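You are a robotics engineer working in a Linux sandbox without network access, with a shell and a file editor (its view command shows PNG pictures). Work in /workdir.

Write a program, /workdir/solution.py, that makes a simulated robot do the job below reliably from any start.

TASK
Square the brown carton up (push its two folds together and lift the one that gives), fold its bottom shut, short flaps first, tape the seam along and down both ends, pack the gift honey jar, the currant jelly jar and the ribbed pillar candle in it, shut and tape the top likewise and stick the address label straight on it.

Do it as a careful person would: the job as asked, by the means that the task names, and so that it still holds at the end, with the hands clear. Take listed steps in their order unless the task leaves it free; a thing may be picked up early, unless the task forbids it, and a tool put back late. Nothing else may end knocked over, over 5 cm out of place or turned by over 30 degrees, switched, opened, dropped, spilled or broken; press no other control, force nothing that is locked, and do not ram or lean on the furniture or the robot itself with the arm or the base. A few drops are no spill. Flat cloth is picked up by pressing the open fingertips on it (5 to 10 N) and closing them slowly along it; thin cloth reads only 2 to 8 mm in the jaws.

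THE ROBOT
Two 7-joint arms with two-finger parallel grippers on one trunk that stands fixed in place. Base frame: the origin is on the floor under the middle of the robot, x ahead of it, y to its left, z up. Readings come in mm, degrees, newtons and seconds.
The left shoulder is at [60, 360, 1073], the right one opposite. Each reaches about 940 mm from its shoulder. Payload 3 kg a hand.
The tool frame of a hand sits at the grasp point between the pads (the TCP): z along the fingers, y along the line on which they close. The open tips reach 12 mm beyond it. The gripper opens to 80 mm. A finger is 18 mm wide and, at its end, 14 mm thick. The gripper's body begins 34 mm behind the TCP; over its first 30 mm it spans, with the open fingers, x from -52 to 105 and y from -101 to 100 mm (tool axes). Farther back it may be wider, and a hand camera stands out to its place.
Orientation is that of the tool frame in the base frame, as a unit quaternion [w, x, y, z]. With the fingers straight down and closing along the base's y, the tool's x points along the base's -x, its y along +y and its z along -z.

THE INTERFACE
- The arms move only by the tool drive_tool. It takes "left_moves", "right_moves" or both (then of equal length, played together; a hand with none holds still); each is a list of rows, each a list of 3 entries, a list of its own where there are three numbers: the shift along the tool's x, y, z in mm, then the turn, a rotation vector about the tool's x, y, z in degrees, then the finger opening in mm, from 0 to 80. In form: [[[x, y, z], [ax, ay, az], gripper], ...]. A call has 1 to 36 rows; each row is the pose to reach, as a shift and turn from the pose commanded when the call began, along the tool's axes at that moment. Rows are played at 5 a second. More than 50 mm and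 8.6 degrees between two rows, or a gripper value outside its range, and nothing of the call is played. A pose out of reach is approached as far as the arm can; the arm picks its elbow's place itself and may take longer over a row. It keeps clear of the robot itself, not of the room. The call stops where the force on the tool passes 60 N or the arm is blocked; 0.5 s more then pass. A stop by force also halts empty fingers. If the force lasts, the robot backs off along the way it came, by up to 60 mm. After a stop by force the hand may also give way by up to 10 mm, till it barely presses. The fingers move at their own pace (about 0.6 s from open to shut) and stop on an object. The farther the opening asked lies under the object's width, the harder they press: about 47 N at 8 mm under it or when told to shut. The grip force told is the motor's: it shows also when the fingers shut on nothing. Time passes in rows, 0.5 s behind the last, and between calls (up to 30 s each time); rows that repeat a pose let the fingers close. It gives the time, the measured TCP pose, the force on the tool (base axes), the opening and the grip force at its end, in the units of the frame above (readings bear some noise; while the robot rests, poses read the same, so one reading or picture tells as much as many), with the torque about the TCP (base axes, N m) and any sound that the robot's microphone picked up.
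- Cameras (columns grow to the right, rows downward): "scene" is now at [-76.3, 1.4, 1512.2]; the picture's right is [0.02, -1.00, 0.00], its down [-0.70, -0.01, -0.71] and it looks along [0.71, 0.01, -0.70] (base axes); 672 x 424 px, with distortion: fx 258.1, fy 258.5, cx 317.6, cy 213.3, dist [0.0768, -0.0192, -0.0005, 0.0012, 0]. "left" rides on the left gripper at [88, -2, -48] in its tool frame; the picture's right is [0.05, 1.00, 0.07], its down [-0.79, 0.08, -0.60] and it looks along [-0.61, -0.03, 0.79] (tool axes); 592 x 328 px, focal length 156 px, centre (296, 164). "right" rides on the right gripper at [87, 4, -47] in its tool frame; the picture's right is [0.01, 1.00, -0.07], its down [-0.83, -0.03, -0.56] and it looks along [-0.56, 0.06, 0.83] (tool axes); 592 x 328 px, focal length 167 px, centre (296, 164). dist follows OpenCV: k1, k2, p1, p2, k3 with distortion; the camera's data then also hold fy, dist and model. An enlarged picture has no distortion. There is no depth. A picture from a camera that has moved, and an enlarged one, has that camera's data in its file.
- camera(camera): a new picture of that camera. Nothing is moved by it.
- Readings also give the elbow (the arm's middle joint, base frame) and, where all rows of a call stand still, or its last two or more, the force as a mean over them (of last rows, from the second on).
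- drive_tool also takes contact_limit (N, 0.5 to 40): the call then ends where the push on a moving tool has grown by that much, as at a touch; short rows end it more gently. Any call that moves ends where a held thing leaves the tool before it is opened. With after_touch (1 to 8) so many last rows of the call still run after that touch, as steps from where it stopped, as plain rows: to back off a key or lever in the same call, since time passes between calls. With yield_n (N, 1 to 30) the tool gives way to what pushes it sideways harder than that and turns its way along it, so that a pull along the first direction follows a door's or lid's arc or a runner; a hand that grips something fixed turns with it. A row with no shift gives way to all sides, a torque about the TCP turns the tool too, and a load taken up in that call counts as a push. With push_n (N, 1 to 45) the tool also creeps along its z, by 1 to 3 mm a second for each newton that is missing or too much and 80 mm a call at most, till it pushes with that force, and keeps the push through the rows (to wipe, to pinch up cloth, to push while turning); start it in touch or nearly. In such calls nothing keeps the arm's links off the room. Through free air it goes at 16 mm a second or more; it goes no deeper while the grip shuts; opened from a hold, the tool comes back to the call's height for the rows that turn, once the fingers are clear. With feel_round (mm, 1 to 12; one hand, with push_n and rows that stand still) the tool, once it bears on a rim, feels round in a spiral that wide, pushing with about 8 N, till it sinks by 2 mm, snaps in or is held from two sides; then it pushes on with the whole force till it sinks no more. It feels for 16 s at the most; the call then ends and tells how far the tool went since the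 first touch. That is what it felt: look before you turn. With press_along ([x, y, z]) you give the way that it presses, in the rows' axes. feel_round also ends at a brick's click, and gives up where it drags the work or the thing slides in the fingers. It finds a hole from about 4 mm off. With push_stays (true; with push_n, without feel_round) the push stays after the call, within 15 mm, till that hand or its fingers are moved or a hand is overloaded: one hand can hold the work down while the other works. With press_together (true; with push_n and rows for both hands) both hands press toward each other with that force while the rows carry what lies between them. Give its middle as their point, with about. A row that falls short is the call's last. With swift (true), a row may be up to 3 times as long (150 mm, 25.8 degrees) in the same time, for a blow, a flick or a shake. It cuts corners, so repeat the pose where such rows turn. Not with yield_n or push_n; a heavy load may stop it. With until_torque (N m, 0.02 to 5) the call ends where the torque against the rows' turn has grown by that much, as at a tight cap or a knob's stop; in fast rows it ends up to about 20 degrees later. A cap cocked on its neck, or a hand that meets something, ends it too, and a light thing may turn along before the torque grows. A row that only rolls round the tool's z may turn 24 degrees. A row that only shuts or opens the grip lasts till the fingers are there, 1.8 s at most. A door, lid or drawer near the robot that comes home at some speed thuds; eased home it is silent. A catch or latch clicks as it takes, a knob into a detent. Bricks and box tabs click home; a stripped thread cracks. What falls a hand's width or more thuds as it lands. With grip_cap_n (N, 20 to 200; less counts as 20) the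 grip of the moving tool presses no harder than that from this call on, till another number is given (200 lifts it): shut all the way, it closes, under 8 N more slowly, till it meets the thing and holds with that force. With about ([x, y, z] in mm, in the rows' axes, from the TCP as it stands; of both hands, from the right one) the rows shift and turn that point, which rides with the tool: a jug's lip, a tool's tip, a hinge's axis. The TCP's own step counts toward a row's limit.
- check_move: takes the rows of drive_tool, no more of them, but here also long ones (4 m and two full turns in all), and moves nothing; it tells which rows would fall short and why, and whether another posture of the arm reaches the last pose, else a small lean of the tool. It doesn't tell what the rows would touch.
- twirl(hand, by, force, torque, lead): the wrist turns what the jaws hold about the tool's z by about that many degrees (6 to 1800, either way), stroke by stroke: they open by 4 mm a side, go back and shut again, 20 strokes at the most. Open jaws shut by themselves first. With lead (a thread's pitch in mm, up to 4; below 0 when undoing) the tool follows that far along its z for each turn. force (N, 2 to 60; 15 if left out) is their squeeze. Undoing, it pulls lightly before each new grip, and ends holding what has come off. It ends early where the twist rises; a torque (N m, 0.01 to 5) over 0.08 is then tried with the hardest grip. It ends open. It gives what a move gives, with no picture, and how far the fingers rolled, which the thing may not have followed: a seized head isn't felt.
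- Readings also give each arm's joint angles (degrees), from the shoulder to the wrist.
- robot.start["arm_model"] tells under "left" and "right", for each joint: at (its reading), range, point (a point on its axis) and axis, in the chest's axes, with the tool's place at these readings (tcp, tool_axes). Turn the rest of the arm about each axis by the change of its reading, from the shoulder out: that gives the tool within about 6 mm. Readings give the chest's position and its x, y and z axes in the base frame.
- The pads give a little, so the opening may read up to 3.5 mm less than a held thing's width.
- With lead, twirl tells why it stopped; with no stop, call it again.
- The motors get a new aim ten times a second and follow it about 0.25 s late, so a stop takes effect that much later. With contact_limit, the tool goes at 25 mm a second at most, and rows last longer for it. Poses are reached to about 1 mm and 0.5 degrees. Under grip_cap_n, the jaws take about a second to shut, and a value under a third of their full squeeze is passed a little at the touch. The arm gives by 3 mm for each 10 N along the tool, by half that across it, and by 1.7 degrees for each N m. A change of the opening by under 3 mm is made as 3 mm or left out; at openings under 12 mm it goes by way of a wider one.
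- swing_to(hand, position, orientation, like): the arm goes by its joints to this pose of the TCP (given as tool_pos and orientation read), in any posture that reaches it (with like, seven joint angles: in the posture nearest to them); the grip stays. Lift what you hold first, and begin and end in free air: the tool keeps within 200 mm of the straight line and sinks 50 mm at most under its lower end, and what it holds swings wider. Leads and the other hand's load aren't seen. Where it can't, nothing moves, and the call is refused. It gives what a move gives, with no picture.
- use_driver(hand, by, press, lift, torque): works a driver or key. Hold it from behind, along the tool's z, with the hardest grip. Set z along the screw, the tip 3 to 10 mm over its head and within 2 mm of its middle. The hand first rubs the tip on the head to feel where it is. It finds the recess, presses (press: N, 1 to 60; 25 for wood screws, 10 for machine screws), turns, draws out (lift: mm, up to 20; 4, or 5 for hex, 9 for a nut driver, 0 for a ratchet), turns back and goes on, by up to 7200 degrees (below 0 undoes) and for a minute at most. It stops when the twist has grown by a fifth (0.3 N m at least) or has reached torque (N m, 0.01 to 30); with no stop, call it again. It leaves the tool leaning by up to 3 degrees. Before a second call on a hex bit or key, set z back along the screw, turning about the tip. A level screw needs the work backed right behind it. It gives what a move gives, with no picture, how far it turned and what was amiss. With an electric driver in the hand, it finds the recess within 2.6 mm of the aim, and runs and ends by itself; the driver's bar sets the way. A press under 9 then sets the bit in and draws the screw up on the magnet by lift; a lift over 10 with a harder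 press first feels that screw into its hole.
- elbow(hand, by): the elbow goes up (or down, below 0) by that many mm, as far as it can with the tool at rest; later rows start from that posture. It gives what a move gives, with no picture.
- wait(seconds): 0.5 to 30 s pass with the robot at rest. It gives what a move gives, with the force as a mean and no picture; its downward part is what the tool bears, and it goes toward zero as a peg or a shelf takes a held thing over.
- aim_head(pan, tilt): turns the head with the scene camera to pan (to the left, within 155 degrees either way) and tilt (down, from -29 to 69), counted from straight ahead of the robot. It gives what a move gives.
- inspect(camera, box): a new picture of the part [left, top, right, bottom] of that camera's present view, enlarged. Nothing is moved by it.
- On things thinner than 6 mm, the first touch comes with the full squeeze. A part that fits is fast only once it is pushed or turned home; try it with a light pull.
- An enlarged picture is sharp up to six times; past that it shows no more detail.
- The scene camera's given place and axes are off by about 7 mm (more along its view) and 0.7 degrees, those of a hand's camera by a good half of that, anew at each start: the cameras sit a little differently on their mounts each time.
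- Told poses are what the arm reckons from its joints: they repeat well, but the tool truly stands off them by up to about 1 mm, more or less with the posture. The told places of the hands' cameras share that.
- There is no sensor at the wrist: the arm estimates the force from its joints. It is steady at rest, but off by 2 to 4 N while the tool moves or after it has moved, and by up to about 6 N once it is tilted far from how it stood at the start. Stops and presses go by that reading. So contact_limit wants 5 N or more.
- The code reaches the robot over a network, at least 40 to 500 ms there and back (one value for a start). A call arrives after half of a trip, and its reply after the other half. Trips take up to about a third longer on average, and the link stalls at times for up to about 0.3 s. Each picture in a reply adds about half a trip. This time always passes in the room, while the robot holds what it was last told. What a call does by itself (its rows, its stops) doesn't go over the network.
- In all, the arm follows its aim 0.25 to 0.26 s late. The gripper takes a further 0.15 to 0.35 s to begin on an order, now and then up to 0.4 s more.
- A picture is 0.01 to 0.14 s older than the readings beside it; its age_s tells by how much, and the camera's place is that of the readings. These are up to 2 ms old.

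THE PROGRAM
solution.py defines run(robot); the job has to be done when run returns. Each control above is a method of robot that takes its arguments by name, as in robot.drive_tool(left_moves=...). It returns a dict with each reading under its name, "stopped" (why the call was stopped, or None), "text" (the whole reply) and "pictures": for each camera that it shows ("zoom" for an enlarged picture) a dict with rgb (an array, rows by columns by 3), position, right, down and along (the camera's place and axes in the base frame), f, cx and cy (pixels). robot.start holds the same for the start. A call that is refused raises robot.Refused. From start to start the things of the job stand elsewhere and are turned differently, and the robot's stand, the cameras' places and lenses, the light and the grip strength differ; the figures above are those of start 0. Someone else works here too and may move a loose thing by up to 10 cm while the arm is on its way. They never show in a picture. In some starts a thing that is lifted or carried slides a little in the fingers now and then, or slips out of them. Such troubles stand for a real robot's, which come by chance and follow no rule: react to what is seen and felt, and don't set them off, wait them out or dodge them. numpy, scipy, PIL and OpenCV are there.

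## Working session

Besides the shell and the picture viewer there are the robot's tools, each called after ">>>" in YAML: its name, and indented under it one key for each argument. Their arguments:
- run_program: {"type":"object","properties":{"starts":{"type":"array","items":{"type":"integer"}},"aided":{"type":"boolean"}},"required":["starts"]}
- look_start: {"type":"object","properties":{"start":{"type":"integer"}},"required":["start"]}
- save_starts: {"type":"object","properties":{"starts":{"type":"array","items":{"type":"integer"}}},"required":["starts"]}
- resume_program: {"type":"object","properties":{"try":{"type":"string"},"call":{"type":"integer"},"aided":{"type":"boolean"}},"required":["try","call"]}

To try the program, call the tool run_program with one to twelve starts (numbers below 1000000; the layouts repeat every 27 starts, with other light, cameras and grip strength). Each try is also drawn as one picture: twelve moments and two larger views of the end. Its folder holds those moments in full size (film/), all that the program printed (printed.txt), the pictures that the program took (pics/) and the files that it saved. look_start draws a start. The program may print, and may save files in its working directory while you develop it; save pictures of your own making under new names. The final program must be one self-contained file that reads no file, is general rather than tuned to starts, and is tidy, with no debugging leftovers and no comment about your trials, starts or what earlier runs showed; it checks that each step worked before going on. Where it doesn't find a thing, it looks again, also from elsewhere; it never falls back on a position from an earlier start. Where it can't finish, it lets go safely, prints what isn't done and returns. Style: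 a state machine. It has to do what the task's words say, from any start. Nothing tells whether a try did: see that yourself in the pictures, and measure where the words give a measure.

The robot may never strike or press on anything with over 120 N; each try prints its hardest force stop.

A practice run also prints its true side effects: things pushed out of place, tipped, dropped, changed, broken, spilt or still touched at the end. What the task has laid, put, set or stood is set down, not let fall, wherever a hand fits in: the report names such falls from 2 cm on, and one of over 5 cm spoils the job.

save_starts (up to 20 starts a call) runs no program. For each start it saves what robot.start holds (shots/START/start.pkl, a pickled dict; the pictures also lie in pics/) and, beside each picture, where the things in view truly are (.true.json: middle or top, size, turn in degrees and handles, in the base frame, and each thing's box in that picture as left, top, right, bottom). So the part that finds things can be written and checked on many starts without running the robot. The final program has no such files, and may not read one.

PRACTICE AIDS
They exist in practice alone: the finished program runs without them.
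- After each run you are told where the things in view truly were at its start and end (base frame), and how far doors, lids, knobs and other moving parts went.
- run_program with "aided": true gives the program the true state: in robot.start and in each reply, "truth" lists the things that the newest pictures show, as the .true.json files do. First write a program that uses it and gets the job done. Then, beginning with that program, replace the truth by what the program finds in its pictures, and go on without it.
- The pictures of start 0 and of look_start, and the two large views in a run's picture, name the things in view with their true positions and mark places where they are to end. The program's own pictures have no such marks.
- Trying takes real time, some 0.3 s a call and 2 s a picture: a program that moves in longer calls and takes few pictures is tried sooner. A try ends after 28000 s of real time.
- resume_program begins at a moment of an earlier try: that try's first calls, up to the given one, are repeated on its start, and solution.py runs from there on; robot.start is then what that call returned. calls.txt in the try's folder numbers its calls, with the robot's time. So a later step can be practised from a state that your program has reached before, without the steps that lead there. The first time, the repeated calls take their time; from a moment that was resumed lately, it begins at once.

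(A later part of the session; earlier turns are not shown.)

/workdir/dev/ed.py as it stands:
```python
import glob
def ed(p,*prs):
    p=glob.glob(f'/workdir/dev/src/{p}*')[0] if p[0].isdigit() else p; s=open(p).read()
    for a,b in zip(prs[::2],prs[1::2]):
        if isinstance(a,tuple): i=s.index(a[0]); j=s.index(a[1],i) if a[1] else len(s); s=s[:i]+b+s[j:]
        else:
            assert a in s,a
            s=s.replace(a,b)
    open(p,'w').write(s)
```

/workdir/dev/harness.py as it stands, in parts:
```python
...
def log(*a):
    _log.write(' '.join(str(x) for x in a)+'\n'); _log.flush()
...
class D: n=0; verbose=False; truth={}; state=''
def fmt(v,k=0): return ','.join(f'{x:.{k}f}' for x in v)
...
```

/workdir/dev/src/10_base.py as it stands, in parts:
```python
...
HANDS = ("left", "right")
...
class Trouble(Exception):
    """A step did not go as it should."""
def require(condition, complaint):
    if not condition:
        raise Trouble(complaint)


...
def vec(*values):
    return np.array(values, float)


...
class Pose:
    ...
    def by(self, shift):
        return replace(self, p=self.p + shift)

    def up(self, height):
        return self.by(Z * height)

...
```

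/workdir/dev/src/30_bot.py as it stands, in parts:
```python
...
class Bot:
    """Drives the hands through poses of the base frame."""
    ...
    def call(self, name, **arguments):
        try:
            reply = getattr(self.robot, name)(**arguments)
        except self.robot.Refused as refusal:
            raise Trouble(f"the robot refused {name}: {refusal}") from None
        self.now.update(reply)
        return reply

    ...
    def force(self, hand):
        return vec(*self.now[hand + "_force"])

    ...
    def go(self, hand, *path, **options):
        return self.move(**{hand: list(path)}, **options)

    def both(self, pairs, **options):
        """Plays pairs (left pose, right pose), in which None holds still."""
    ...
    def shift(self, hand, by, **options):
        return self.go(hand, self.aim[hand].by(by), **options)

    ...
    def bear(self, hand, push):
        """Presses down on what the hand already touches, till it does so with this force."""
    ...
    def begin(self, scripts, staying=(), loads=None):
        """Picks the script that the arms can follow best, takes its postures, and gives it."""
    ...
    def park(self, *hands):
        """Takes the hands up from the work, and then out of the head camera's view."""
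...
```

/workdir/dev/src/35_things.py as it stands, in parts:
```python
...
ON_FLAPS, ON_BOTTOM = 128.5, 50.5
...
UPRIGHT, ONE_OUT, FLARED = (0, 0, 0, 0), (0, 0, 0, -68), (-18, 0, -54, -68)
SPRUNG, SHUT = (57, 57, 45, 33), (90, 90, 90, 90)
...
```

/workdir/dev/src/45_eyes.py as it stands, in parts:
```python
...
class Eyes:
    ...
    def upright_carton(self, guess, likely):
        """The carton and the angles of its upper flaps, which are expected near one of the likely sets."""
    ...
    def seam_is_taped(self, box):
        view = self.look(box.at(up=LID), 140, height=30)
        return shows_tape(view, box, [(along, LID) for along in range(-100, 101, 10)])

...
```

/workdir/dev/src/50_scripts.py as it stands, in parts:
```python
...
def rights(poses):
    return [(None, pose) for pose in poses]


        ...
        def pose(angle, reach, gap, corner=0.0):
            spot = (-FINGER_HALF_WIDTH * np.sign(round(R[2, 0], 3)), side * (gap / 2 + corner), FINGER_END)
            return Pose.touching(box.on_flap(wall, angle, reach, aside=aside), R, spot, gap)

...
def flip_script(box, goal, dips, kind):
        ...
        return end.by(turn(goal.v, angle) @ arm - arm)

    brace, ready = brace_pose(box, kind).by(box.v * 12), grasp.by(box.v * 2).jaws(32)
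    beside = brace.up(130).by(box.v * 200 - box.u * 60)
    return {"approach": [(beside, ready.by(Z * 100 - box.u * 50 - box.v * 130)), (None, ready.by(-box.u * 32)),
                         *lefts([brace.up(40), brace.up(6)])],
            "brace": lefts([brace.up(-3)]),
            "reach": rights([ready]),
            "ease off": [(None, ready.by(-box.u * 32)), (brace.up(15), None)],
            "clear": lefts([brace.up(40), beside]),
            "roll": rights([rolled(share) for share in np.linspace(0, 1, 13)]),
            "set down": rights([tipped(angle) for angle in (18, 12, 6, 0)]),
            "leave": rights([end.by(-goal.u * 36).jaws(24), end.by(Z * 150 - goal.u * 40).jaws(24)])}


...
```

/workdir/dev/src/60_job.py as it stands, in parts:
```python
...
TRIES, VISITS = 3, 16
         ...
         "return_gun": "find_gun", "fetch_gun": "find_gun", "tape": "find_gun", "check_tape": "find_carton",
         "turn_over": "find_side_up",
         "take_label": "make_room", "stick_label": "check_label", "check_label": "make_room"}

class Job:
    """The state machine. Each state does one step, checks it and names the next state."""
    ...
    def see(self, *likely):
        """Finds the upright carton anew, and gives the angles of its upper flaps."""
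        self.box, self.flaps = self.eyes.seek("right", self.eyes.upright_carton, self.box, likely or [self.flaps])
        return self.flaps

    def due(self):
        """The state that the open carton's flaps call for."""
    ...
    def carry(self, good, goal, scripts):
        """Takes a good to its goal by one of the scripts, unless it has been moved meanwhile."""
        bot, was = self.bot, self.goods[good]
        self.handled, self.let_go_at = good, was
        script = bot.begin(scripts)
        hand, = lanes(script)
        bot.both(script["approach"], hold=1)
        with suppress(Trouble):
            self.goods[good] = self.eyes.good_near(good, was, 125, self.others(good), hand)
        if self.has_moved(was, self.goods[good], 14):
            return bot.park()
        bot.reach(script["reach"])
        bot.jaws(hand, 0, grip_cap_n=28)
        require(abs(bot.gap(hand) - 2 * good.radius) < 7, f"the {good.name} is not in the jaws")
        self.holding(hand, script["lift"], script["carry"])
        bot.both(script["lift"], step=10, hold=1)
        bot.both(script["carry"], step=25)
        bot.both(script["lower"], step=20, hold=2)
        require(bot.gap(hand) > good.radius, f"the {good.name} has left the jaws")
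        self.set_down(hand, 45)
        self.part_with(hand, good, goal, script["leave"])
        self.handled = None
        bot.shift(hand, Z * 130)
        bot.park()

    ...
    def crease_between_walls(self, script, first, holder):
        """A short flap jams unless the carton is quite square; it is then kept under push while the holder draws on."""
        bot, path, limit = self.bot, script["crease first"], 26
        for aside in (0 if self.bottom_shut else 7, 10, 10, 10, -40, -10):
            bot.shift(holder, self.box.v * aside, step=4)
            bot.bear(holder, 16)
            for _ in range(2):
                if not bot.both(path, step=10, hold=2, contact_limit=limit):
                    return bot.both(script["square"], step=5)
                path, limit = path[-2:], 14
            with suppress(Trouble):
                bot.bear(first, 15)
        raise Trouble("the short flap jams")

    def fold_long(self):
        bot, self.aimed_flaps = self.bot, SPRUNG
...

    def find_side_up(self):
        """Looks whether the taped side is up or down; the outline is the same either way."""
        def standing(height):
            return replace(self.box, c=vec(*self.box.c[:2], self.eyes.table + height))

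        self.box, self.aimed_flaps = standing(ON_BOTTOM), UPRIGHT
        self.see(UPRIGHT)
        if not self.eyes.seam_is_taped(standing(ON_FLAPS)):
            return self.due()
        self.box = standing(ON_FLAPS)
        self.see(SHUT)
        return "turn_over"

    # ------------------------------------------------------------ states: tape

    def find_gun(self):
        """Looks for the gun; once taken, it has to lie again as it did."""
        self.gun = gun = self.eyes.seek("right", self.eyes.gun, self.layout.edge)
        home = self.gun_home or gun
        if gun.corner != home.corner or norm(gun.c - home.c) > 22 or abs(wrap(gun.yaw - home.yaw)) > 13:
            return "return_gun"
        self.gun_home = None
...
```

```bash
cd /workdir/dev; cat > x.py <<'E'
def lows(bot,tag):
    bot.call('camera',camera='right'); T=D.truth
    log('  ',tag,[f"{w[0]}{T[k]['now']:.0f}" for w in('back','front','left','right') if (k:=f'brown carton {w} top flap') in T],fmt(T.get('brown carton',{}).get('centre',[0])),'L',fmt(bot.pose('left').p),fmt(bot.force('left')),'R',fmt(bot.pose('right').p),fmt(bot.force('right')))
def poke_in(self,script):
    bot,box=self.bot,self.box
    def sway(aside):
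        bot.both([[bot.aim[hand].by(box.v*aside) for hand in HANDS]],step=3,hold=1); bot.bear('left',30)
    for aside in (0,-18,-26,-34):
        bot.both(script["brace"], step=4, hold=2); bot.bear('left',30); lows(bot,f'braced {aside}')
        sway(aside); lows(bot,'swayed')
        stuck=bot.go('right',script['reach'][0][1].by(box.v*aside),step=5,hold=2,contact_limit=18); lows(bot,f'stuck {stuck}')
        if stuck:
            bot.shift('right',-box.u*12,step=8); bot.bear('left',30)
        sway(-aside); lows(bot,'back')
        if not stuck: return
        bot.both(script["ease off"], step=8, hold=2)
    raise Trouble('no way')
Job.poke_in=poke_in
E
python b.py -r 110/199 281 -r 110/165 329 -r 108/126 $(ls ../runs/108_start126/st_*turn_over* | head -1 | sed 's/.*st_0*\([0-9]*\)_.*/\1/') -s find_side_up
```

```text
resume 110_start199 call 281
resume 110_start165 call 329
resume 108_start126 call 245
ok
```

>>> resume_program:
  try: "110_start199"
  call: 281
  aided: true

```text
start 199: the program ran to its end; ended at 686 s after 81 calls; force stops 0; side effects: none; picture: runs/111_start199/film.png
truly, at the start (base frame, mm): gift honey jar middle [816.0, 256.0, 775.0], turned 81.0 degrees; brown carton inside top [709.0, -101.0, 823.0], turned -85.0 degrees; currant jelly jar middle [730.0, 106.0, 775.0], turned -149.0 degrees; ribbed pillar candle middle [603.0, 277.0, 770.0], turned 88.0 degrees; address label middle [827.0, 146.0, 815.0], turned -86.0 degrees; brown carton back bottom flap middle [676.0, -265.0, 751.0], turned to 0.0 degrees (shut 90.0, open 0.0); brown carton back wall middle [764.0, -257.0, 751.0], turned to 178.0 degrees (shut 90.0, open 0.0); brown carton front bottom flap middle [662.0, -105.0, 741.0], turned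 to 0.0 degrees (shut 90.0, open 0.0); brown carton left bottom flap middle [663.0, -75.0, 748.0], turned to 0.0 degrees (shut 90.0, open 0.0); brown carton left wall middle [748.0, -68.0, 748.0], turned to 2.0 degrees (shut 90.0, open 0.0); brown carton back top flap middle [853.0, -250.0, 751.0], turned to 0.0 degrees (shut 90.0, open 0.0); brown carton front top flap middle [839.0, -90.0, 741.0], turned to 0.0 degrees (shut 90.0, open 0.0); brown carton left top flap middle [833.0, -61.0, 748.0], turned to 0.0 degrees (shut 90.0, open 0.0); red tape gun middle [785.0, -496.0, 769.0], turned -15.0 degrees; parcel string ball middle [783.0, 366.0, 770.0], turned -69.0 degrees
truly, at the end (base frame, mm): brown carton middle [655.0, -254.0, 868.0], turned -17.0 degrees; gift honey jar middle [816.0, 256.0, 775.0], turned 81.0 degrees; brown carton inside top [679.0, -176.0, 911.0], turned -17.0 degrees; currant jelly jar middle [658.0, 204.0, 775.0], turned -150.0 degrees; ribbed pillar candle middle [603.0, 277.0, 770.0], turned 88.0 degrees; address label middle [827.0, 146.0, 815.0], turned -86.0 degrees
truly, parts that move: brown carton back bottom flap turns from 90 (shut) to 0 (open) degrees: 0 at the start, -7.4 to 90.3 on the way, 90.1 at the end; brown carton back wall turns from 90 (shut) to 0 (open) degrees: 178 at the start, 45 to 178 on the way, 92 at the end; brown carton front bottom flap turns from 90 (shut) to 0 (open) degrees: 0 at the start, -133.1 to 90.3 on the way, 90.1 at the end; brown carton left bottom flap turns from 90 (shut) to 0 (open) degrees: 0 at the start, 0 to 116.3 on the way, 89.8 at the end; brown carton left wall turns from 90 (shut) to 0 (open) degrees: 2 at the start, 2 to 135 on the way, 88 at the end; brown carton back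 top flap turns from 90 (shut) to 0 (open) degrees: 0 at the start, -19.2 to 17.9 on the way, 1.6 at the end; brown carton front top flap turns from 90 (shut) to 0 (open) degrees: 0 at the start, -2.4 to 4.3 on the way, 0 at the end; brown carton left top flap turns from 90 (shut) to 0 (open) degrees: 0 at the start, 0 to 2.5 on the way, 1.1 at the end
```

```bash
cd /workdir/dev; cut -c1-170 ../runs/111_start199/log.txt; ls ../runs/111_start199/pics/*right.png | head -30
```

```text
=turn_over@281
   braced 0 ['b8', 'l0'] 0 L 696,-74,933 -5,3,28 R 595,-12,783 5,1,-1
   swayed ['b8', 'l0'] 0 L 696,-74,933 -5,3,28 R 595,-12,783 5,1,-1
   stuck True ['b8', 'l2'] 0 L 697,-73,934 -0,0,4 R 606,-17,782 2,4,1
   back ['b8', 'l1'] 0 L 698,-73,933 -7,5,27 R 595,-12,783 6,2,0
   braced -18 ['b8', 'l1'] 0 L 695,-74,933 -10,5,27 R 594,-12,782 6,2,1
   swayed ['b-3', 'l1'] 0 L 689,-89,934 -8,8,29 R 588,-28,782 6,2,-2
   stuck True ['b2', 'l2'] 0 L 692,-89,934 1,1,4 R 602,-34,782 3,2,0
   back ['b13', 'l1'] 0 L 699,-73,932 -8,1,27 R 597,-14,782 3,-0,0
   braced -26 ['b4', 'l1'] 0 L 695,-75,934 -6,2,27 R 594,-12,782 5,2,-0
   swayed ['b-12', 'l1'] 0 L 686,-98,932 -6,3,26 R 584,-36,782 5,5,-0
   stuck True ['b-1', 'l1'] 0 L 687,-98,934 -0,-1,5 R 599,-42,781 4,3,0
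   back ['b16', 'l1'] 0 L 697,-73,931 -9,6,28 R 598,-14,782 4,0,0
   braced -34 ['b4', 'l1'] 0 L 696,-74,927 -9,3,28 R 595,-12,784 6,2,0
   swayed ['b-18', 'l1'] 0 L 686,-104,924 -4,6,26 R 582,-43,783 5,2,-1
   stuck False ['b-19', 'l1'] 0 L 686,-105,924 1,2,25 R 605,-52,783 -10,4,3
   back ['b4', 'l1'] 0 L 699,-73,927 -2,2,30 R 618,-23,782 -10,-2,3
turn_over: the flap is not in the jaws ['require(bot.gap("right") > 2, "the flap is no']  @352
== find_side_up @360 t=685
    end  ('655,-254,868', -17.0, 90) ('679,-176,911', -17.0)
../runs/111_start199/pics/333_right.png
../runs/111_start199/pics/335_right.png
../runs/111_start199/pics/337_right.png
../runs/111_start199/pics/344_right.png
../runs/111_start199/pics/350_right.png
../runs/111_start199/pics/353_right.png
../runs/111_start199/pics/355_right.png
../runs/111_start199/pics/362_right.png
../runs/111_start199/pics/369_right.png
../runs/111_start199/pics/372_right.png
../runs/111_start199/pics/374_right.png
../runs/111_start199/pics/382_right.png
../runs/111_start199/pics/389_right.png
../runs/111_start199/pics/392_right.png
../runs/111_start199/pics/395_right.png
../runs/111_start199/pics/397_right.png
```

```bash
cd /workdir/dev; P=../runs/111_start199/pics; python mont.py -c 2 -w 700 $P/333_right.png $P/337_right.png $P/372_right.png $P/374_right.png  $P/392_right.png $P/395_right.png
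```

```text
/workdir/runs/111_start199 (1400, 1161) ['333_right.png', '337_right.png', '372_right.png', '374_right.png', '392_right.png', '395_right.png']
```

View /tmp/m.png

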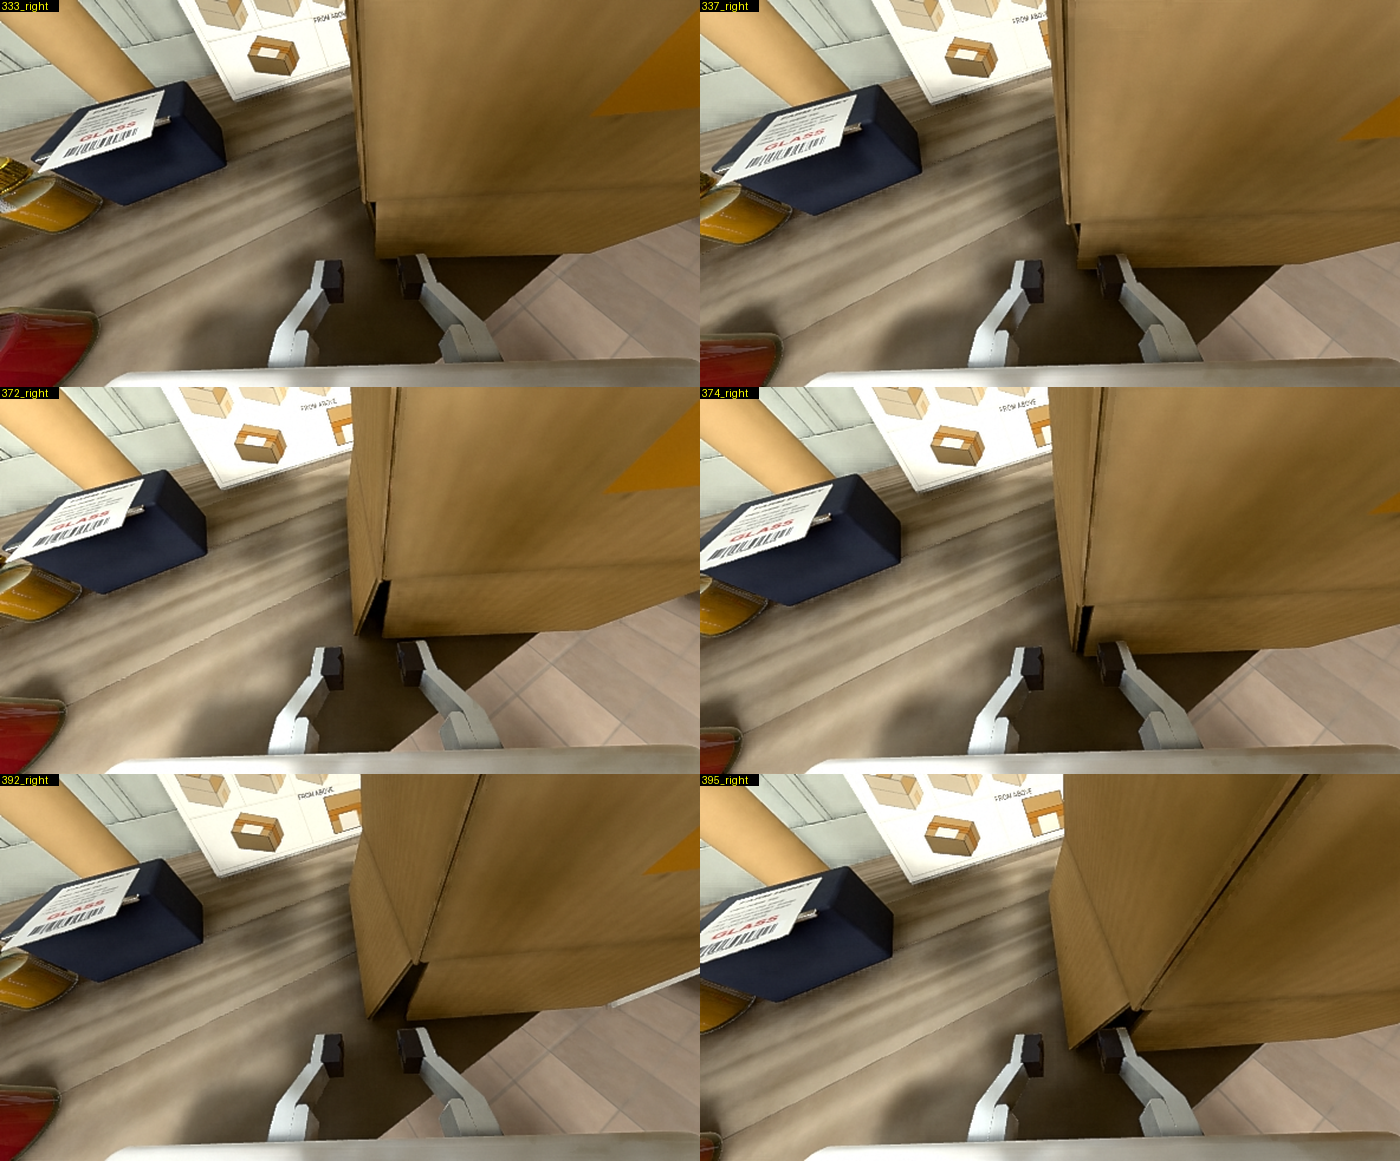

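```bash
cd /workdir/dev; cat > e1.py <<'E'
from ed import ed
ed('60','''        script = bot.begin(scripts)
        bot.both(script["approach"], step=30)
        self.poke_in(script)
''','''        self.flipping = script = bot.begin(scripts)
        bot.both(script["approach"], step=30)
        bot.both(script["brace"], step=4, hold=2)
        bot.bear("left", 30)
        if bot.both(script["reach"], step=5, hold=2, contact_limit=18):
            return "bend_back"
''',('    def poke_in','    def find_side_up'),'''    def bend_back(self):
        """A long flap that has got bent inward blocks the short one. Drawing the carton aside on it bends it back."""
        bot, script = self.bot, self.flipping
        require(self.visits["bend_back"] <= 5, "the short flap does not give way to the finger")
        bot.both(script["ease off"], step=8)
        bot.bear("left", 30)
        bot.shift("left", self.box.v * (12 if self.visits["bend_back"] == 3 else -25), step=3, hold=2)
        bot.shift("left", Z * 15, step=3)
        bot.both(script["clear"] + script["approach"][:1], step=25)
        bot.park()
        return "find_side_up"

''','''         "turn_over": "find_side_up",
''','''         "turn_over": "find_side_up", "bend_back": "find_side_up",
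''')
ed('50','''[(None, ready.by(-box.u * 32)), (brace.up(15), None)],''','''rights([ready.by(-box.u * 40)]),''')
E
python e1.py; cat > x.py <<'E'
_both=Bot.both
def both(s,pairs,**k):
    if k.get('contact_limit')==18 and k.get('step')==5: lows(s,'before')
    return _both(s,pairs,**k)
Bot.both=both
def lows(bot,tag):
    bot.call('camera',camera='right'); T=D.truth
    log('  ',tag,[f"{w[0]}{T[k]['now']:.0f}" for w in('back','front','left','right') if (k:=f'brown carton {w} top flap') in T],'L',fmt(bot.pose('left').p),fmt(bot.force('left')),'R',fmt(bot.pose('right').p),fmt(bot.force('right')))
E
python lint.py 20; python b.py -r 110/199 281 -r 110/165 329 -r 108/126 245 -s spread
```

```text
[]
resume 110_start199 call 281
resume 110_start165 call 329
resume 108_start126 call 245
ok
```

>>> resume_program:
  try: "110_start199"
  call: 281
  aided: true

```text
start 199: the program ran to its end; ended at 676 s after 46 calls; force stops 0; side effects: none; picture: runs/112_start199/film.png
truly, at the start (base frame, mm): gift honey jar middle [816.0, 256.0, 775.0], turned 81.0 degrees; brown carton inside top [709.0, -101.0, 823.0], turned -85.0 degrees; currant jelly jar middle [730.0, 106.0, 775.0], turned -149.0 degrees; ribbed pillar candle middle [603.0, 277.0, 770.0], turned 88.0 degrees; address label middle [827.0, 146.0, 815.0], turned -86.0 degrees; brown carton back bottom flap middle [676.0, -265.0, 751.0], turned to 0.0 degrees (shut 90.0, open 0.0); brown carton back wall middle [764.0, -257.0, 751.0], turned to 178.0 degrees (shut 90.0, open 0.0); brown carton front bottom flap middle [662.0, -105.0, 741.0], turned to 0.0 degrees (shut 90.0, open 0.0); brown carton left bottom flap middle [663.0, -75.0, 748.0], turned to 0.0 degrees (shut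 90.0, open 0.0); brown carton left wall middle [748.0, -68.0, 748.0], turned to 2.0 degrees (shut 90.0, open 0.0); brown carton back top flap middle [853.0, -250.0, 751.0], turned to 0.0 degrees (shut 90.0, open 0.0); brown carton front top flap middle [839.0, -90.0, 741.0], turned to 0.0 degrees (shut 90.0, open 0.0); brown carton left top flap middle [833.0, -61.0, 748.0], turned to 0.0 degrees (shut 90.0, open 0.0); red tape gun middle [785.0, -496.0, 769.0], turned -15.0 degrees; parcel string ball middle [783.0, 366.0, 770.0], turned -69.0 degrees
truly, at the end (base frame, mm): brown carton middle [719.0, -111.0, 790.0], turned -18.0 degrees; gift honey jar middle [816.0, 256.0, 775.0], turned 81.0 degrees; currant jelly jar middle [658.0, 204.0, 775.0], turned -150.0 degrees; ribbed pillar candle middle [603.0, 277.0, 770.0], turned 88.0 degrees; address label middle [827.0, 146.0, 815.0], turned -86.0 degrees
truly, parts that move: brown carton back bottom flap turns from 90 (shut) to 0 (open) degrees: 0 at the start, 0 to 90.3 on the way, 90.2 at the end; brown carton back wall turns from 90 (shut) to 0 (open) degrees: 178 at the start, 91.9 to 178 on the way, 91.9 at the end; brown carton front bottom flap turns from 90 (shut) to 0 (open) degrees: 0 at the start, 0 to 90.2 on the way, 90.1 at the end; brown carton left bottom flap turns from 90 (shut) to 0 (open) degrees: 0 at the start, 0 to 90 on the way, 89.9 at the end; brown carton left wall turns from 90 (shut) to 0 (open) degrees: 2 at the start, 2 to 88.1 on the way, 88.1 at the end; brown carton back top flap turns from 90 (shut) to 0 (open) degrees: 0 at the start, -6.7 to 8 on the way, -1.4 at the end; brown carton front top flap turns from 90 (shut) to 0 (open) degrees: 0 at the start, -0.6 to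 14.9 on the way, -0.6 at the end; brown carton left top flap turns from 90 (shut) to 0 (open) degrees: 0 at the start, 0 to 25 on the way, 11 at the end
```

>>> resume_program:
  try: "110_start165"
  call: 329
  aided: true

```text
start 165: the program ran to its end; ended at 756 s after 66 calls; force stops 0; side effects: none; picture: runs/113_start165/film.png
truly, at the start (base frame, mm): brown carton middle [680.0, -236.0, 741.0], turned -79.0 degrees; gift honey jar middle [690.0, -37.0, 774.0], turned 170.0 degrees; brown carton inside top [639.0, -245.0, 823.0], turned -79.0 degrees; currant jelly jar middle [639.0, 101.0, 774.0], turned -45.0 degrees; ribbed pillar candle middle [598.0, 13.0, 769.0], turned 45.0 degrees; address label middle [861.0, -31.0, 815.0], turned -98.0 degrees; brown carton left bottom flap middle [591.0, -224.0, 748.0], turned to 0.0 degrees (shut 90.0, open 0.0); brown carton front bottom flap middle [593.0, -254.0, 741.0], turned to 0.0 degrees (shut 90.0, open 0.0); brown carton back bottom flap middle [625.0, -411.0, 751.0], turned to 0.0 degrees (shut 90.0, open 0.0); brown carton left wall middle [674.0, -207.0, 748.0], turned to 2.0 degrees (shut 90.0, open 0.0); brown carton back wall middle [712.0, -393.0, 751.0], turned to 178.0 degrees (shut 90.0, open 0.0); parcel string ball middle [786.0, 276.0, 770.0], turned -72.0 degrees; brown carton left top flap middle [757.0, -190.0, 748.0], turned to 0.0 degrees (shut 90.0, open 0.0); brown carton front top flap middle [767.0, -219.0, 741.0], turned to 0.0 degrees (shut 90.0, open 0.0); brown carton back top flap middle [799.0, -375.0, 751.0], turned to 0.0 degrees (shut 90.0, open 0.0)
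truly, at the end (base frame, mm): brown carton middle [647.0, -216.0, 868.0], turned -20.0 degrees; gift honey jar middle [595.0, 249.0, 775.0], turned 171.0 degrees; brown carton inside top [675.0, -139.0, 910.0], turned -20.0 degrees; currant jelly jar middle [600.0, 147.0, 775.0], turned -45.0 degrees; ribbed pillar candle middle [673.0, 84.0, 769.0], turned 45.0 degrees; address label middle [861.0, -31.0, 815.0], turned -98.0 degrees
truly, parts that move: brown carton left bottom flap turns from 90 (shut) to 0 (open) degrees: 0 at the start, 0 to 90 on the way, 89.9 at the end; brown carton front bottom flap turns from 90 (shut) to 0 (open) degrees: 0 at the start, -131.4 to 90.3 on the way, 90.1 at the end; brown carton back bottom flap turns from 90 (shut) to 0 (open) degrees: 0 at the start, -8.7 to 90.3 on the way, 90.2 at the end; brown carton left wall turns from 90 (shut) to 0 (open) degrees: 2 at the start, 2 to 135 on the way, 88.4 at the end; brown carton back wall turns from 90 (shut) to 0 (open) degrees: 178 at the start, 45 to 178 on the way, 91.6 at the end; brown carton left top flap turns from 90 (shut) to 0 (open) degrees: 0 at the start, 0 to 2.3 on the way, 1.4 at the end; brown carton front top flap turns from 90 (shut) to 0 (open) degrees: 0 at the start, -1.9 to 18.6 on the way, 6.1 at the end; brown carton back top flap turns from 90 (shut) to 0 (open) degrees: 0 at the start, -14.2 to 16.5 on the way, -0.7 at the end
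```

```bash
cd /workdir/dev; cut -c1-170 ../runs/11[23]_start*/log.txt
```

```text
=turn_over@281
   before ['b8', 'f-0', 'l0'] L 696,-74,933 -10,6,27 R 596,-11,783 4,0,0
=bend_back@291
=find_side_up@301
   upri 681,-163,-23,92 [nan,nan,nan,nan] tilt 90 e -5,2,-0,-4 [9,-5,1,0] fit 0.36
   upri 681,-163,-23,88 [nan,nan,nan,nan] tilt 90 e -0,-0,-0,0 [90,90,92,93] fit 0.44
=turn_over@304
   before ['b-2', 'f0', 'l1'] L 690,-96,934 -8,3,28 R 587,-34,781 5,1,-0
=find_side_up@323
   upri 697,-189,-18,92 [nan,nan,nan,nan] tilt 90 e 1,-1,0,-0 [8,1,-1,-2] fit 0.58
== spread @325 t=675
    end  ('719,-111,790', -18.0, 90) 
=turn_over@329
   before ['b7', 'f0', 'l0'] L 683,-72,933 -9,2,26 R 578,-14,781 -2,-3,-0
=bend_back@339
=find_side_up@350
   upri 678,-142,-20,92 [nan,nan,nan,nan] tilt 90 e -7,1,-0,-4 [9,-5,-4,2] fit 0.35
   upri 678,-142,-20,88 [nan,nan,nan,nan] tilt 90 e -1,1,-0,0 [90,90,92,92] fit 0.45
=turn_over@353
   before ['b0', 'f4', 'l1'] L 683,-73,933 -9,3,27 R 577,-15,782 -1,-2,-1
=bend_back@362
=find_side_up@372
   upri 678,-140,-20,92 [nan,nan,nan,nan] tilt 90 fit 0.32 FAIL
   upri 677,-140,-20,92 [1,nan,6,nan] tilt 90 fit 0.31 FAIL
find_side_up: the carton is not to be seen as it should be ['self.see(UPRIGHT)']  @376
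=find_side_up@379
   upri 678,-140,-20,92 [nan,nan,nan,nan] tilt 90 fit 0.32 FAIL
   upri 677,-140,-20,92 [1,nan,6,nan] tilt 90 fit 0.33 FAIL
find_side_up: the carton is not to be seen as it should be ['self.see(UPRIGHT)']  @383
=find_side_up@386
   upri 678,-140,-20,92 [nan,nan,nan,nan] tilt 90 fit 0.32 FAIL
   upri 677,-140,-20,92 [1,nan,6,nan] tilt 90 fit 0.32 FAIL
find_side_up: the carton is not to be seen as it should be ['self.see(UPRIGHT)']  @390
== end @393 t=756
    end  ('647,-216,868', -20.0, 90) ('675,-139,910', -20.0)
```

```bash
cd /workdir/dev; cat > e1.py <<'E'
from ed import ed
ed('60',('    def bend_back','    # ------------------------------------------------------------ states: tape'),'''    def bend_back(self):
        """A long flap that has got bent inward blocks the short one. Each sway of the carton on it halves the bend."""
        bot, script = self.bot, self.flipping
        require(self.visits["bend_back"] <= TRIES, "the short flap does not give way to the finger")
        bot.both(script["ease off"], step=8)
        for _ in range(3):
            bot.both(script["brace"], step=4, hold=2)
            bot.bear("left", 30)
            left = bot.aim["left"]
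            bot.go("left", *(left.by(self.box.v * aside) for aside in (11, -13, 0)), left.up(20), step=3, hold=1)
        bot.both(script["clear"] + script["approach"][:1], step=25)
        bot.park()
        return "find_side_up"

    def find_side_up(self):
        """Looks whether the taped side is up or down; the outline is the same either way."""
        def standing(height):
            return replace(self.box, c=vec(*self.box.c[:2], self.eyes.table + height))

        self.aimed_flaps = UPRIGHT
        with suppress(Trouble):
            box, flaps = self.eyes.upright_carton(standing(ON_FLAPS), [SHUT])
            if self.eyes.seam_is_taped(box):
                self.box, self.flaps = box, flaps
                return "turn_over"
        self.box = standing(ON_BOTTOM)
        self.see(UPRIGHT)
        return self.due()

''','''        for aside in (0 if self.bottom_shut else 7, 10, 10, 10, -40, -10):
            bot.shift(holder, self.box.v * aside, step=4)
            bot.bear(holder, 16)
''','''        bot.shift(holder, self.box.v * (0 if self.bottom_shut else 7), step=4)
        for aside in (10, 10, 10, -40, -10, 20):
            bot.bear(holder, 16)
''','''                bot.bear(first, 15)
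        raise''','''                bot.bear(first, 15)
            here, there = bot.aim[holder], bot.aim[holder].by(self.box.v * aside)
            bot.go(holder, here.up(3), there.up(3), there, step=4)
        raise''')
E
python e1.py; python lint.py 20; python b.py -r 110/199 281 -r 110/165 329 -r 108/126 245 -s spread
```

```text
[]
resume 110_start199 call 281
resume 110_start165 call 329
resume 108_start126 call 245
ok
```

>>> resume_program:
  try: "110_start199"
  call: 281
  aided: true

```text
start 199: the program ran to its end; ended at 903 s after 150 calls; force stops 0; side effects: none; picture: runs/114_start199/film.png
truly, at the start (base frame, mm): gift honey jar middle [816.0, 256.0, 775.0], turned 81.0 degrees; brown carton inside top [709.0, -101.0, 823.0], turned -85.0 degrees; currant jelly jar middle [730.0, 106.0, 775.0], turned -149.0 degrees; ribbed pillar candle middle [603.0, 277.0, 770.0], turned 88.0 degrees; address label middle [827.0, 146.0, 815.0], turned -86.0 degrees; brown carton back bottom flap middle [676.0, -265.0, 751.0], turned to 0.0 degrees (shut 90.0, open 0.0); brown carton back wall middle [764.0, -257.0, 751.0], turned to 178.0 degrees (shut 90.0, open 0.0); brown carton front bottom flap middle [662.0, -105.0, 741.0], turned to 0.0 degrees (shut 90.0, open 0.0); brown carton left bottom flap middle [663.0, -75.0, 748.0], turned to 0.0 degrees (shut 90.0, open 0.0); brown carton left wall middle [748.0, -68.0, 748.0], turned to 2.0 degrees (shut 90.0, open 0.0); brown carton back top flap middle [853.0, -250.0, 751.0], turned to 0.0 degrees (shut 90.0, open 0.0); brown carton front top flap middle [839.0, -90.0, 741.0], turned to 0.0 degrees (shut 90.0, open 0.0); brown carton left top flap middle [833.0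, -61.0, 748.0], turned to 0.0 degrees (shut 90.0, open 0.0); red tape gun middle [785.0, -496.0, 769.0], turned -15.0 degrees; parcel string ball middle [783.0, 366.0, 770.0], turned -69.0 degrees
truly, at the end (base frame, mm): brown carton middle [668.0, -217.0, 869.0], turned -25.0 degrees; gift honey jar middle [816.0, 256.0, 775.0], turned 81.0 degrees; brown carton inside top [703.0, -143.0, 911.0], turned -25.0 degrees; currant jelly jar middle [658.0, 204.0, 775.0], turned -150.0 degrees; ribbed pillar candle middle [603.0, 277.0, 770.0], turned 88.0 degrees; address label middle [827.0, 146.0, 815.0], turned -86.0 degrees
truly, parts that move: brown carton back bottom flap turns from 90 (shut) to 0 (open) degrees: 0 at the start, 0 to 90.3 on the way, 90.1 at the end; brown carton back wall turns from 90 (shut) to 0 (open) degrees: 178 at the start, 91.9 to 178 on the way, 92.1 at the end; brown carton front bottom flap turns from 90 (shut) to 0 (open) degrees: 0 at the start, 0 to 90.2 on the way, 89.9 at the end; brown carton left bottom flap turns from 90 (shut) to 0 (open) degrees: 0 at the start, 0 to 90 on the way, 89.8 at the end; brown carton left wall turns from 90 (shut) to 0 (open) degrees: 2 at the start, 2 to 88.1 on the way, 87.9 at the end; brown carton back top flap turns from 90 (shut) to 0 (open) degrees: 0 at the start, 0 to 8.5 on the way, 6.8 at the end; brown carton front top flap turns from 90 (shut) to 0 (open) degrees: 0 at the start, -0.5 to 2.5 on the way, 0.7 at the end; brown carton left top flap turns from 90 (shut) to 0 (open) degrees: 0 at the start, 0 to 2.4 on the way, 1.5 at the end
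```

>>> resume_program:
  try: "110_start165"
  call: 329
  aided: true

```text
start 165: the program ran to its end; ended at 958 s after 148 calls; force stops 0; side effects: none; picture: runs/115_start165/film.png
truly, at the start (base frame, mm): brown carton middle [680.0, -236.0, 741.0], turned -79.0 degrees; gift honey jar middle [690.0, -37.0, 774.0], turned 170.0 degrees; brown carton inside top [639.0, -245.0, 823.0], turned -79.0 degrees; currant jelly jar middle [639.0, 101.0, 774.0], turned -45.0 degrees; ribbed pillar candle middle [598.0, 13.0, 769.0], turned 45.0 degrees; address label middle [861.0, -31.0, 815.0], turned -98.0 degrees; brown carton left bottom flap middle [591.0, -224.0, 748.0], turned to 0.0 degrees (shut 90.0, open 0.0); brown carton front bottom flap middle [593.0, -254.0, 741.0], turned to 0.0 degrees (shut 90.0, open 0.0); brown carton back bottom flap middle [625.0, -411.0, 751.0], turned to 0.0 degrees (shut 90.0, open 0.0); brown carton left wall middle [674.0, -207.0, 748.0], turned to 2.0 degrees (shut 90.0, open 0.0); brown carton back wall middle [712.0, -393.0, 751.0], turned to 178.0 degrees (shut 90.0, open 0.0); parcel string ball middle [786.0, 276.0, 770.0], turned -72.0 degrees; brown carton left top flap middle [757.0, -190.0, 748.0], turned to 0.0 degrees (shut 90.0, open 0.0); brown carton front top flap middle [767.0, -219.0, 741.0], turned to 0.0 degrees (shut 90.0, open 0.0); brown carton back top flap middle [799.0, -375.0, 751.0], turned to 0.0 degrees (shut 90.0, open 0.0)
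truly, at the end (base frame, mm): brown carton middle [654.0, -217.0, 868.0], turned -23.0 degrees; gift honey jar middle [595.0, 249.0, 775.0], turned 171.0 degrees; brown carton inside top [685.0, -142.0, 910.0], turned -23.0 degrees; currant jelly jar middle [600.0, 147.0, 775.0], turned -45.0 degrees; ribbed pillar candle middle [673.0, 84.0, 769.0], turned 45.0 degrees; address label middle [861.0, -31.0, 815.0], turned -98.0 degrees
truly, parts that move: brown carton left bottom flap turns from 90 (shut) to 0 (open) degrees: 0 at the start, 0 to 90 on the way, 89.7 at the end; brown carton front bottom flap turns from 90 (shut) to 0 (open) degrees: 0 at the start, 0 to 90.2 on the way, 89.9 at the end; brown carton back bottom flap turns from 90 (shut) to 0 (open) degrees: 0 at the start, 0 to 90.3 on the way, 90 at the end; brown carton left wall turns from 90 (shut) to 0 (open) degrees: 2 at the start, 2 to 88.5 on the way, 88.2 at the end; brown carton back wall turns from 90 (shut) to 0 (open) degrees: 178 at the start, 91.5 to 178 on the way, 91.8 at the end; brown carton left top flap turns from 90 (shut) to 0 (open) degrees: 0 at the start, 0 to 2.3 on the way, 1.5 at the end; brown carton front top flap turns from 90 (shut) to 0 (open) degrees: 0 at the start, 0 to 2.9 on the way, 1 at the end; brown carton back top flap turns from 90 (shut) to 0 (open) degrees: 0 at the start, 0 to 7.1 on the way, 5.7 at the end
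```

```bash
cd /workdir/dev; cut -c1-170 ../runs/11[45]_start*/log.txt
```

```text
=turn_over@281
   before ['b8', 'f-0', 'l0'] L 697,-73,933 -7,4,29 R 593,-12,782 4,0,-0
=bend_back@292
=find_side_up@312
   upri 688,-141,-23,88 [nan,nan,nan,nan] tilt 90 e 0,-1,-0,-0 [90,90,92,92] fit 0.42
=turn_over@314
   before ['b8', 'f1', 'l1'] L 697,-74,933 -6,4,27 R 596,-12,783 3,1,-1
=bend_back@323
=find_side_up@343
   upri 690,-141,-23,88 [nan,nan,nan,nan] tilt 90 e 4,-1,-0,2 [90,90,93,97] fit 0.41
=turn_over@345
   before ['b8', 'f1', 'l1'] L 702,-74,933 -8,2,28 R 601,-12,782 4,3,-1
=bend_back@355
=find_side_up@375
   upri 693,-140,-23,88 [nan,nan,nan,nan] tilt 90 e 3,-1,0,2 [90,90,93,94] fit 0.39
=turn_over@377
   before ['b8', 'f1', 'l1'] L 703,-73,933 -7,5,28 R 601,-12,782 4,1,-1
=bend_back@386
bend_back: the short flap does not give way to the finger ['require(self.visits["bend_back"] <= TRIES, "t']  @386
=find_side_up@393
   upri 697,-141,-24,88 [nan,nan,nan,nan] tilt 90 e 4,-1,0,1 [90,90,95,91] fit 0.43
=turn_over@395
   before ['b7', 'f1', 'l2'] L 709,-74,933 -10,5,27 R 609,-13,782 4,2,0
=bend_back@404
bend_back: the short flap does not give way to the finger ['require(self.visits["bend_back"] <= TRIES, "t']  @404
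=find_side_up@411
   upri 701,-143,-24,88 [nan,nan,nan,nan] tilt 90 e 4,-1,-0,1 [90,90,93,96] fit 0.43
=turn_over@413
   before ['b7', 'f0', 'l2'] L 715,-76,933 -6,2,26 R 612,-13,782 4,1,-0
=bend_back@422
bend_back: the short flap does not give way to the finger ['require(self.visits["bend_back"] <= TRIES, "t']  @422
== end @429 t=903
    end  ('668,-217,869', -25.0, 90) ('703,-143,911', -25.0)
=turn_over@329
   before ['b7', 'f0', 'l0'] L 683,-72,933 -9,3,28 R 579,-16,782 -1,-3,-0
=bend_back@339
=find_side_up@359
   upri 678,-141,-20,88 [nan,nan,nan,nan] tilt 90 e 3,-0,-0,1 [90,90,96,96] fit 0.43
=turn_over@361
   before ['b7', 'f2', 'l1'] L 685,-73,933 -11,4,27 R 582,-15,783 -2,-2,-1
=bend_back@370
=find_side_up@390
   upri 678,-142,-20,88 [nan,nan,nan,nan] tilt 90 e -1,1,-0,0 [90,90,92,92] fit 0.41
=turn_over@392
   before ['b6', 'f2', 'l1'] L 682,-72,933 -9,3,27 R 580,-16,782 -2,-2,1
=bend_back@401
=find_side_up@421
   upri 679,-141,-21,88 [nan,nan,nan,nan] tilt 90 e 2,-1,1,1 [90,90,94,96] fit 0.42
=turn_over@423
   before ['b6', 'f2', 'l1'] L 685,-73,933 -9,4,28 R 580,-16,780 -2,-3,-1
=bend_back@432
bend_back: the short flap does not give way to the finger ['require(self.visits["bend_back"] <= TRIES, "t']  @432
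=find_side_up@439
   upri 682,-142,-21,88 [nan,nan,nan,nan] tilt 90 e 2,0,-0,1 [90,90,92,96] fit 0.42
=turn_over@441
   before ['b6', 'f1', 'l2'] L 690,-72,933 -9,2,27 R 584,-15,781 -1,-3,-2
=bend_back@450
bend_back: the short flap does not give way to the finger ['require(self.visits["bend_back"] <= TRIES, "t']  @450
=find_side_up@457
   upri 685,-142,-22,88 [nan,nan,nan,nan] tilt 90 e 1,-0,0,1 [90,90,92,96] fit 0.44
=turn_over@459
   before ['b6', 'f1', 'l2'] L 694,-73,933 -10,3,28 R 588,-14,780 -1,-2,-0
=bend_back@468
bend_back: the short flap does not give way to the finger ['require(self.visits["bend_back"] <= TRIES, "t']  @468
== end @475 t=958
    end  ('654,-217,868', -23.0, 90) ('685,-142,910', -23.0)
```

```bash
cd /workdir/dev; cat >> x.py <<'E'
def bend_back(self):
    bot, script = self.bot, self.flipping
    bot.both(script["ease off"], step=8)
    for aside in (-9,-9,-9,-13,-13,-17,9,9):
        bot.both(script["brace"], step=4, hold=2)
        bot.bear("left", 30)
        bot.shift("left", self.box.v * aside, step=3, hold=2); lows(bot,f'sway {aside}')
        bot.shift("left", Z*20, step=3, hold=2); lows(bot,'   free')
        bot.go('left',script['brace'][0][0].up(15))
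    return 'end'
Job.bend_back=bend_back
E
python b.py -r 110/199 281 -r 110/165 329 -r 108/126 245 -s spread
```

```text
resume 110_start199 call 281
resume 110_start165 call 329
resume 108_start126 call 245
ok
```

>>> resume_program:
  try: "110_start199"
  call: 281
  aided: true

```text
start 199: the program ran to its end; ended at 742 s after 100 calls; force stops 0; side effects: none; picture: runs/116_start199/film.png
truly, at the start (base frame, mm): gift honey jar middle [816.0, 256.0, 775.0], turned 81.0 degrees; brown carton inside top [709.0, -101.0, 823.0], turned -85.0 degrees; currant jelly jar middle [730.0, 106.0, 775.0], turned -149.0 degrees; ribbed pillar candle middle [603.0, 277.0, 770.0], turned 88.0 degrees; address label middle [827.0, 146.0, 815.0], turned -86.0 degrees; brown carton back bottom flap middle [676.0, -265.0, 751.0], turned to 0.0 degrees (shut 90.0, open 0.0); brown carton back wall middle [764.0, -257.0, 751.0], turned to 178.0 degrees (shut 90.0, open 0.0); brown carton front bottom flap middle [662.0, -105.0, 741.0], turned to 0.0 degrees (shut 90.0, open 0.0); brown carton left bottom flap middle [663.0, -75.0, 748.0], turned to 0.0 degrees (shut 90.0, open 0.0); brown carton left wall middle [748.0, -68.0, 748.0], turned to 2.0 degrees (shut 90.0, open 0.0); brown carton back top flap middle [853.0, -250.0, 751.0], turned to 0.0 degrees (shut 90.0, open 0.0); brown carton front top flap middle [839.0, -90.0, 741.0], turned to 0.0 degrees (shut 90.0, open 0.0); brown carton left top flap middle [833.0, -61.0, 748.0], turned to 0.0 degrees (shut 90.0, open 0.0); red tape gun middle [785.0, -496.0, 769.0], turned -15.0 degrees; parcel string ball middle [783.0, 366.0, 770.0], turned -69.0 degrees
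truly, at the end (base frame, mm): brown carton middle [707.0, -104.0, 790.0], turned -15.0 degrees; gift honey jar middle [816.0, 256.0, 775.0], turned 81.0 degrees; currant jelly jar middle [658.0, 204.0, 775.0], turned -150.0 degrees; ribbed pillar candle middle [603.0, 277.0, 770.0], turned 88.0 degrees; address label middle [827.0, 146.0, 815.0], turned -86.0 degrees
truly, parts that move: brown carton back bottom flap turns from 90 (shut) to 0 (open) degrees: 0 at the start, 0 to 90.3 on the way, 90.1 at the end; brown carton back wall turns from 90 (shut) to 0 (open) degrees: 178 at the start, 91.9 to 178 on the way, 92 at the end; brown carton front bottom flap turns from 90 (shut) to 0 (open) degrees: 0 at the start, 0 to 90.2 on the way, 90.1 at the end; brown carton left bottom flap turns from 90 (shut) to 0 (open) degrees: 0 at the start, 0 to 90 on the way, 89.8 at the end; brown carton left wall turns from 90 (shut) to 0 (open) degrees: 2 at the start, 2 to 88.1 on the way, 88 at the end; brown carton back top flap turns from 90 (shut) to 0 (open) degrees: 0 at the start, -5.1 to 8.2 on the way, -0.3 at the end; brown carton front top flap turns from 90 (shut) to 0 (open) degrees: 0 at the start, -0.3 to 10.3 on the way, 0.6 at the end; brown carton left top flap turns from 90 (shut) to 0 (open) degrees: 0 at the start, 0 to 31.5 on the way, 15.5 at the end
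```

>>> resume_program:
  try: "110_start165"
  call: 329
  aided: true

```text
start 165: the program ran to its end; ended at 741 s after 85 calls; force stops 0; side effects: none; picture: runs/117_start165/film.png
truly, at the start (base frame, mm): brown carton middle [680.0, -236.0, 741.0], turned -79.0 degrees; gift honey jar middle [690.0, -37.0, 774.0], turned 170.0 degrees; brown carton inside top [639.0, -245.0, 823.0], turned -79.0 degrees; currant jelly jar middle [639.0, 101.0, 774.0], turned -45.0 degrees; ribbed pillar candle middle [598.0, 13.0, 769.0], turned 45.0 degrees; address label middle [861.0, -31.0, 815.0], turned -98.0 degrees; brown carton left bottom flap middle [591.0, -224.0, 748.0], turned to 0.0 degrees (shut 90.0, open 0.0); brown carton front bottom flap middle [593.0, -254.0, 741.0], turned to 0.0 degrees (shut 90.0, open 0.0); brown carton back bottom flap middle [625.0, -411.0, 751.0], turned to 0.0 degrees (shut 90.0, open 0.0); brown carton left wall middle [674.0, -207.0, 748.0], turned to 2.0 degrees (shut 90.0, open 0.0); brown carton back wall middle [712.0, -393.0, 751.0], turned to 178.0 degrees (shut 90.0, open 0.0); parcel string ball middle [786.0, 276.0, 770.0], turned -72.0 degrees; brown carton left top flap middle [757.0, -190.0, 748.0], turned to 0.0 degrees (shut 90.0, open 0.0); brown carton front top flap middle [767.0, -219.0, 741.0], turned to 0.0 degrees (shut 90.0, open 0.0); brown carton back top flap middle [799.0, -375.0, 751.0], turned to 0.0 degrees (shut 90.0, open 0.0)
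truly, at the end (base frame, mm): gift honey jar middle [595.0, 249.0, 775.0], turned 171.0 degrees; brown carton inside top [678.0, -132.0, 911.0], turned -20.0 degrees; currant jelly jar middle [600.0, 147.0, 775.0], turned -45.0 degrees; ribbed pillar candle middle [673.0, 84.0, 769.0], turned 45.0 degrees; address label middle [861.0, -31.0, 815.0], turned -98.0 degrees; brown carton back bottom flap middle [697.0, -95.0, 916.0], turned to 90.2 degrees (shut 90.0, open 0.0); brown carton left top flap middle [576.0, -95.0, 784.0], turned to 1.4 degrees (shut 90.0, open 0.0); brown carton back wall middle [711.0, -57.0, 868.0], turned to 91.6 degrees (shut 90.0, open 0.0); brown carton left bottom flap middle [613.0, -110.0, 913.0], turned to 89.9 degrees (shut 90.0, open 0.0); brown carton front bottom flap middle [664.0, -171.0, 917.0], turned to 90.1 degrees (shut 90.0, open 0.0); brown carton left wall middle [575.0, -94.0, 868.0], turned to 88.4 degrees (shut 90.0, open 0.0); brown carton back top flap middle [710.0, -58.0, 780.0], turned to 0.9 degrees (shut 90.0, open 0.0); label feeder middle [887.0, -35.0, 777.0], turned -98.0 degrees; parcel string ball middle [786.0, 276.0, 770.0], turned -72.0 degrees
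truly, parts that move: brown carton left bottom flap turns from 90 (shut) to 0 (open) degrees: 0 at the start, 0 to 90 on the way, 89.9 at the end; brown carton front bottom flap turns from 90 (shut) to 0 (open) degrees: 0 at the start, 0 to 90.2 on the way, 90.1 at the end; brown carton back bottom flap turns from 90 (shut) to 0 (open) degrees: 0 at the start, 0 to 90.3 on the way, 90.2 at the end; brown carton left wall turns from 90 (shut) to 0 (open) degrees: 2 at the start, 2 to 88.5 on the way, 88.4 at the end; brown carton back wall turns from 90 (shut) to 0 (open) degrees: 178 at the start, 91.5 to 178 on the way, 91.6 at the end; brown carton left top flap turns from 90 (shut) to 0 (open) degrees: 0 at the start, 0 to 2.3 on the way, 1.4 at the end; brown carton front top flap turns from 90 (shut) to 0 (open) degrees: 0 at the start, -4.5 to 12.2 on the way, -0.4 at the end; brown carton back top flap turns from 90 (shut) to 0 (open) degrees: 0 at the start, -8.1 to 7.1 on the way, 0.9 at the end
```

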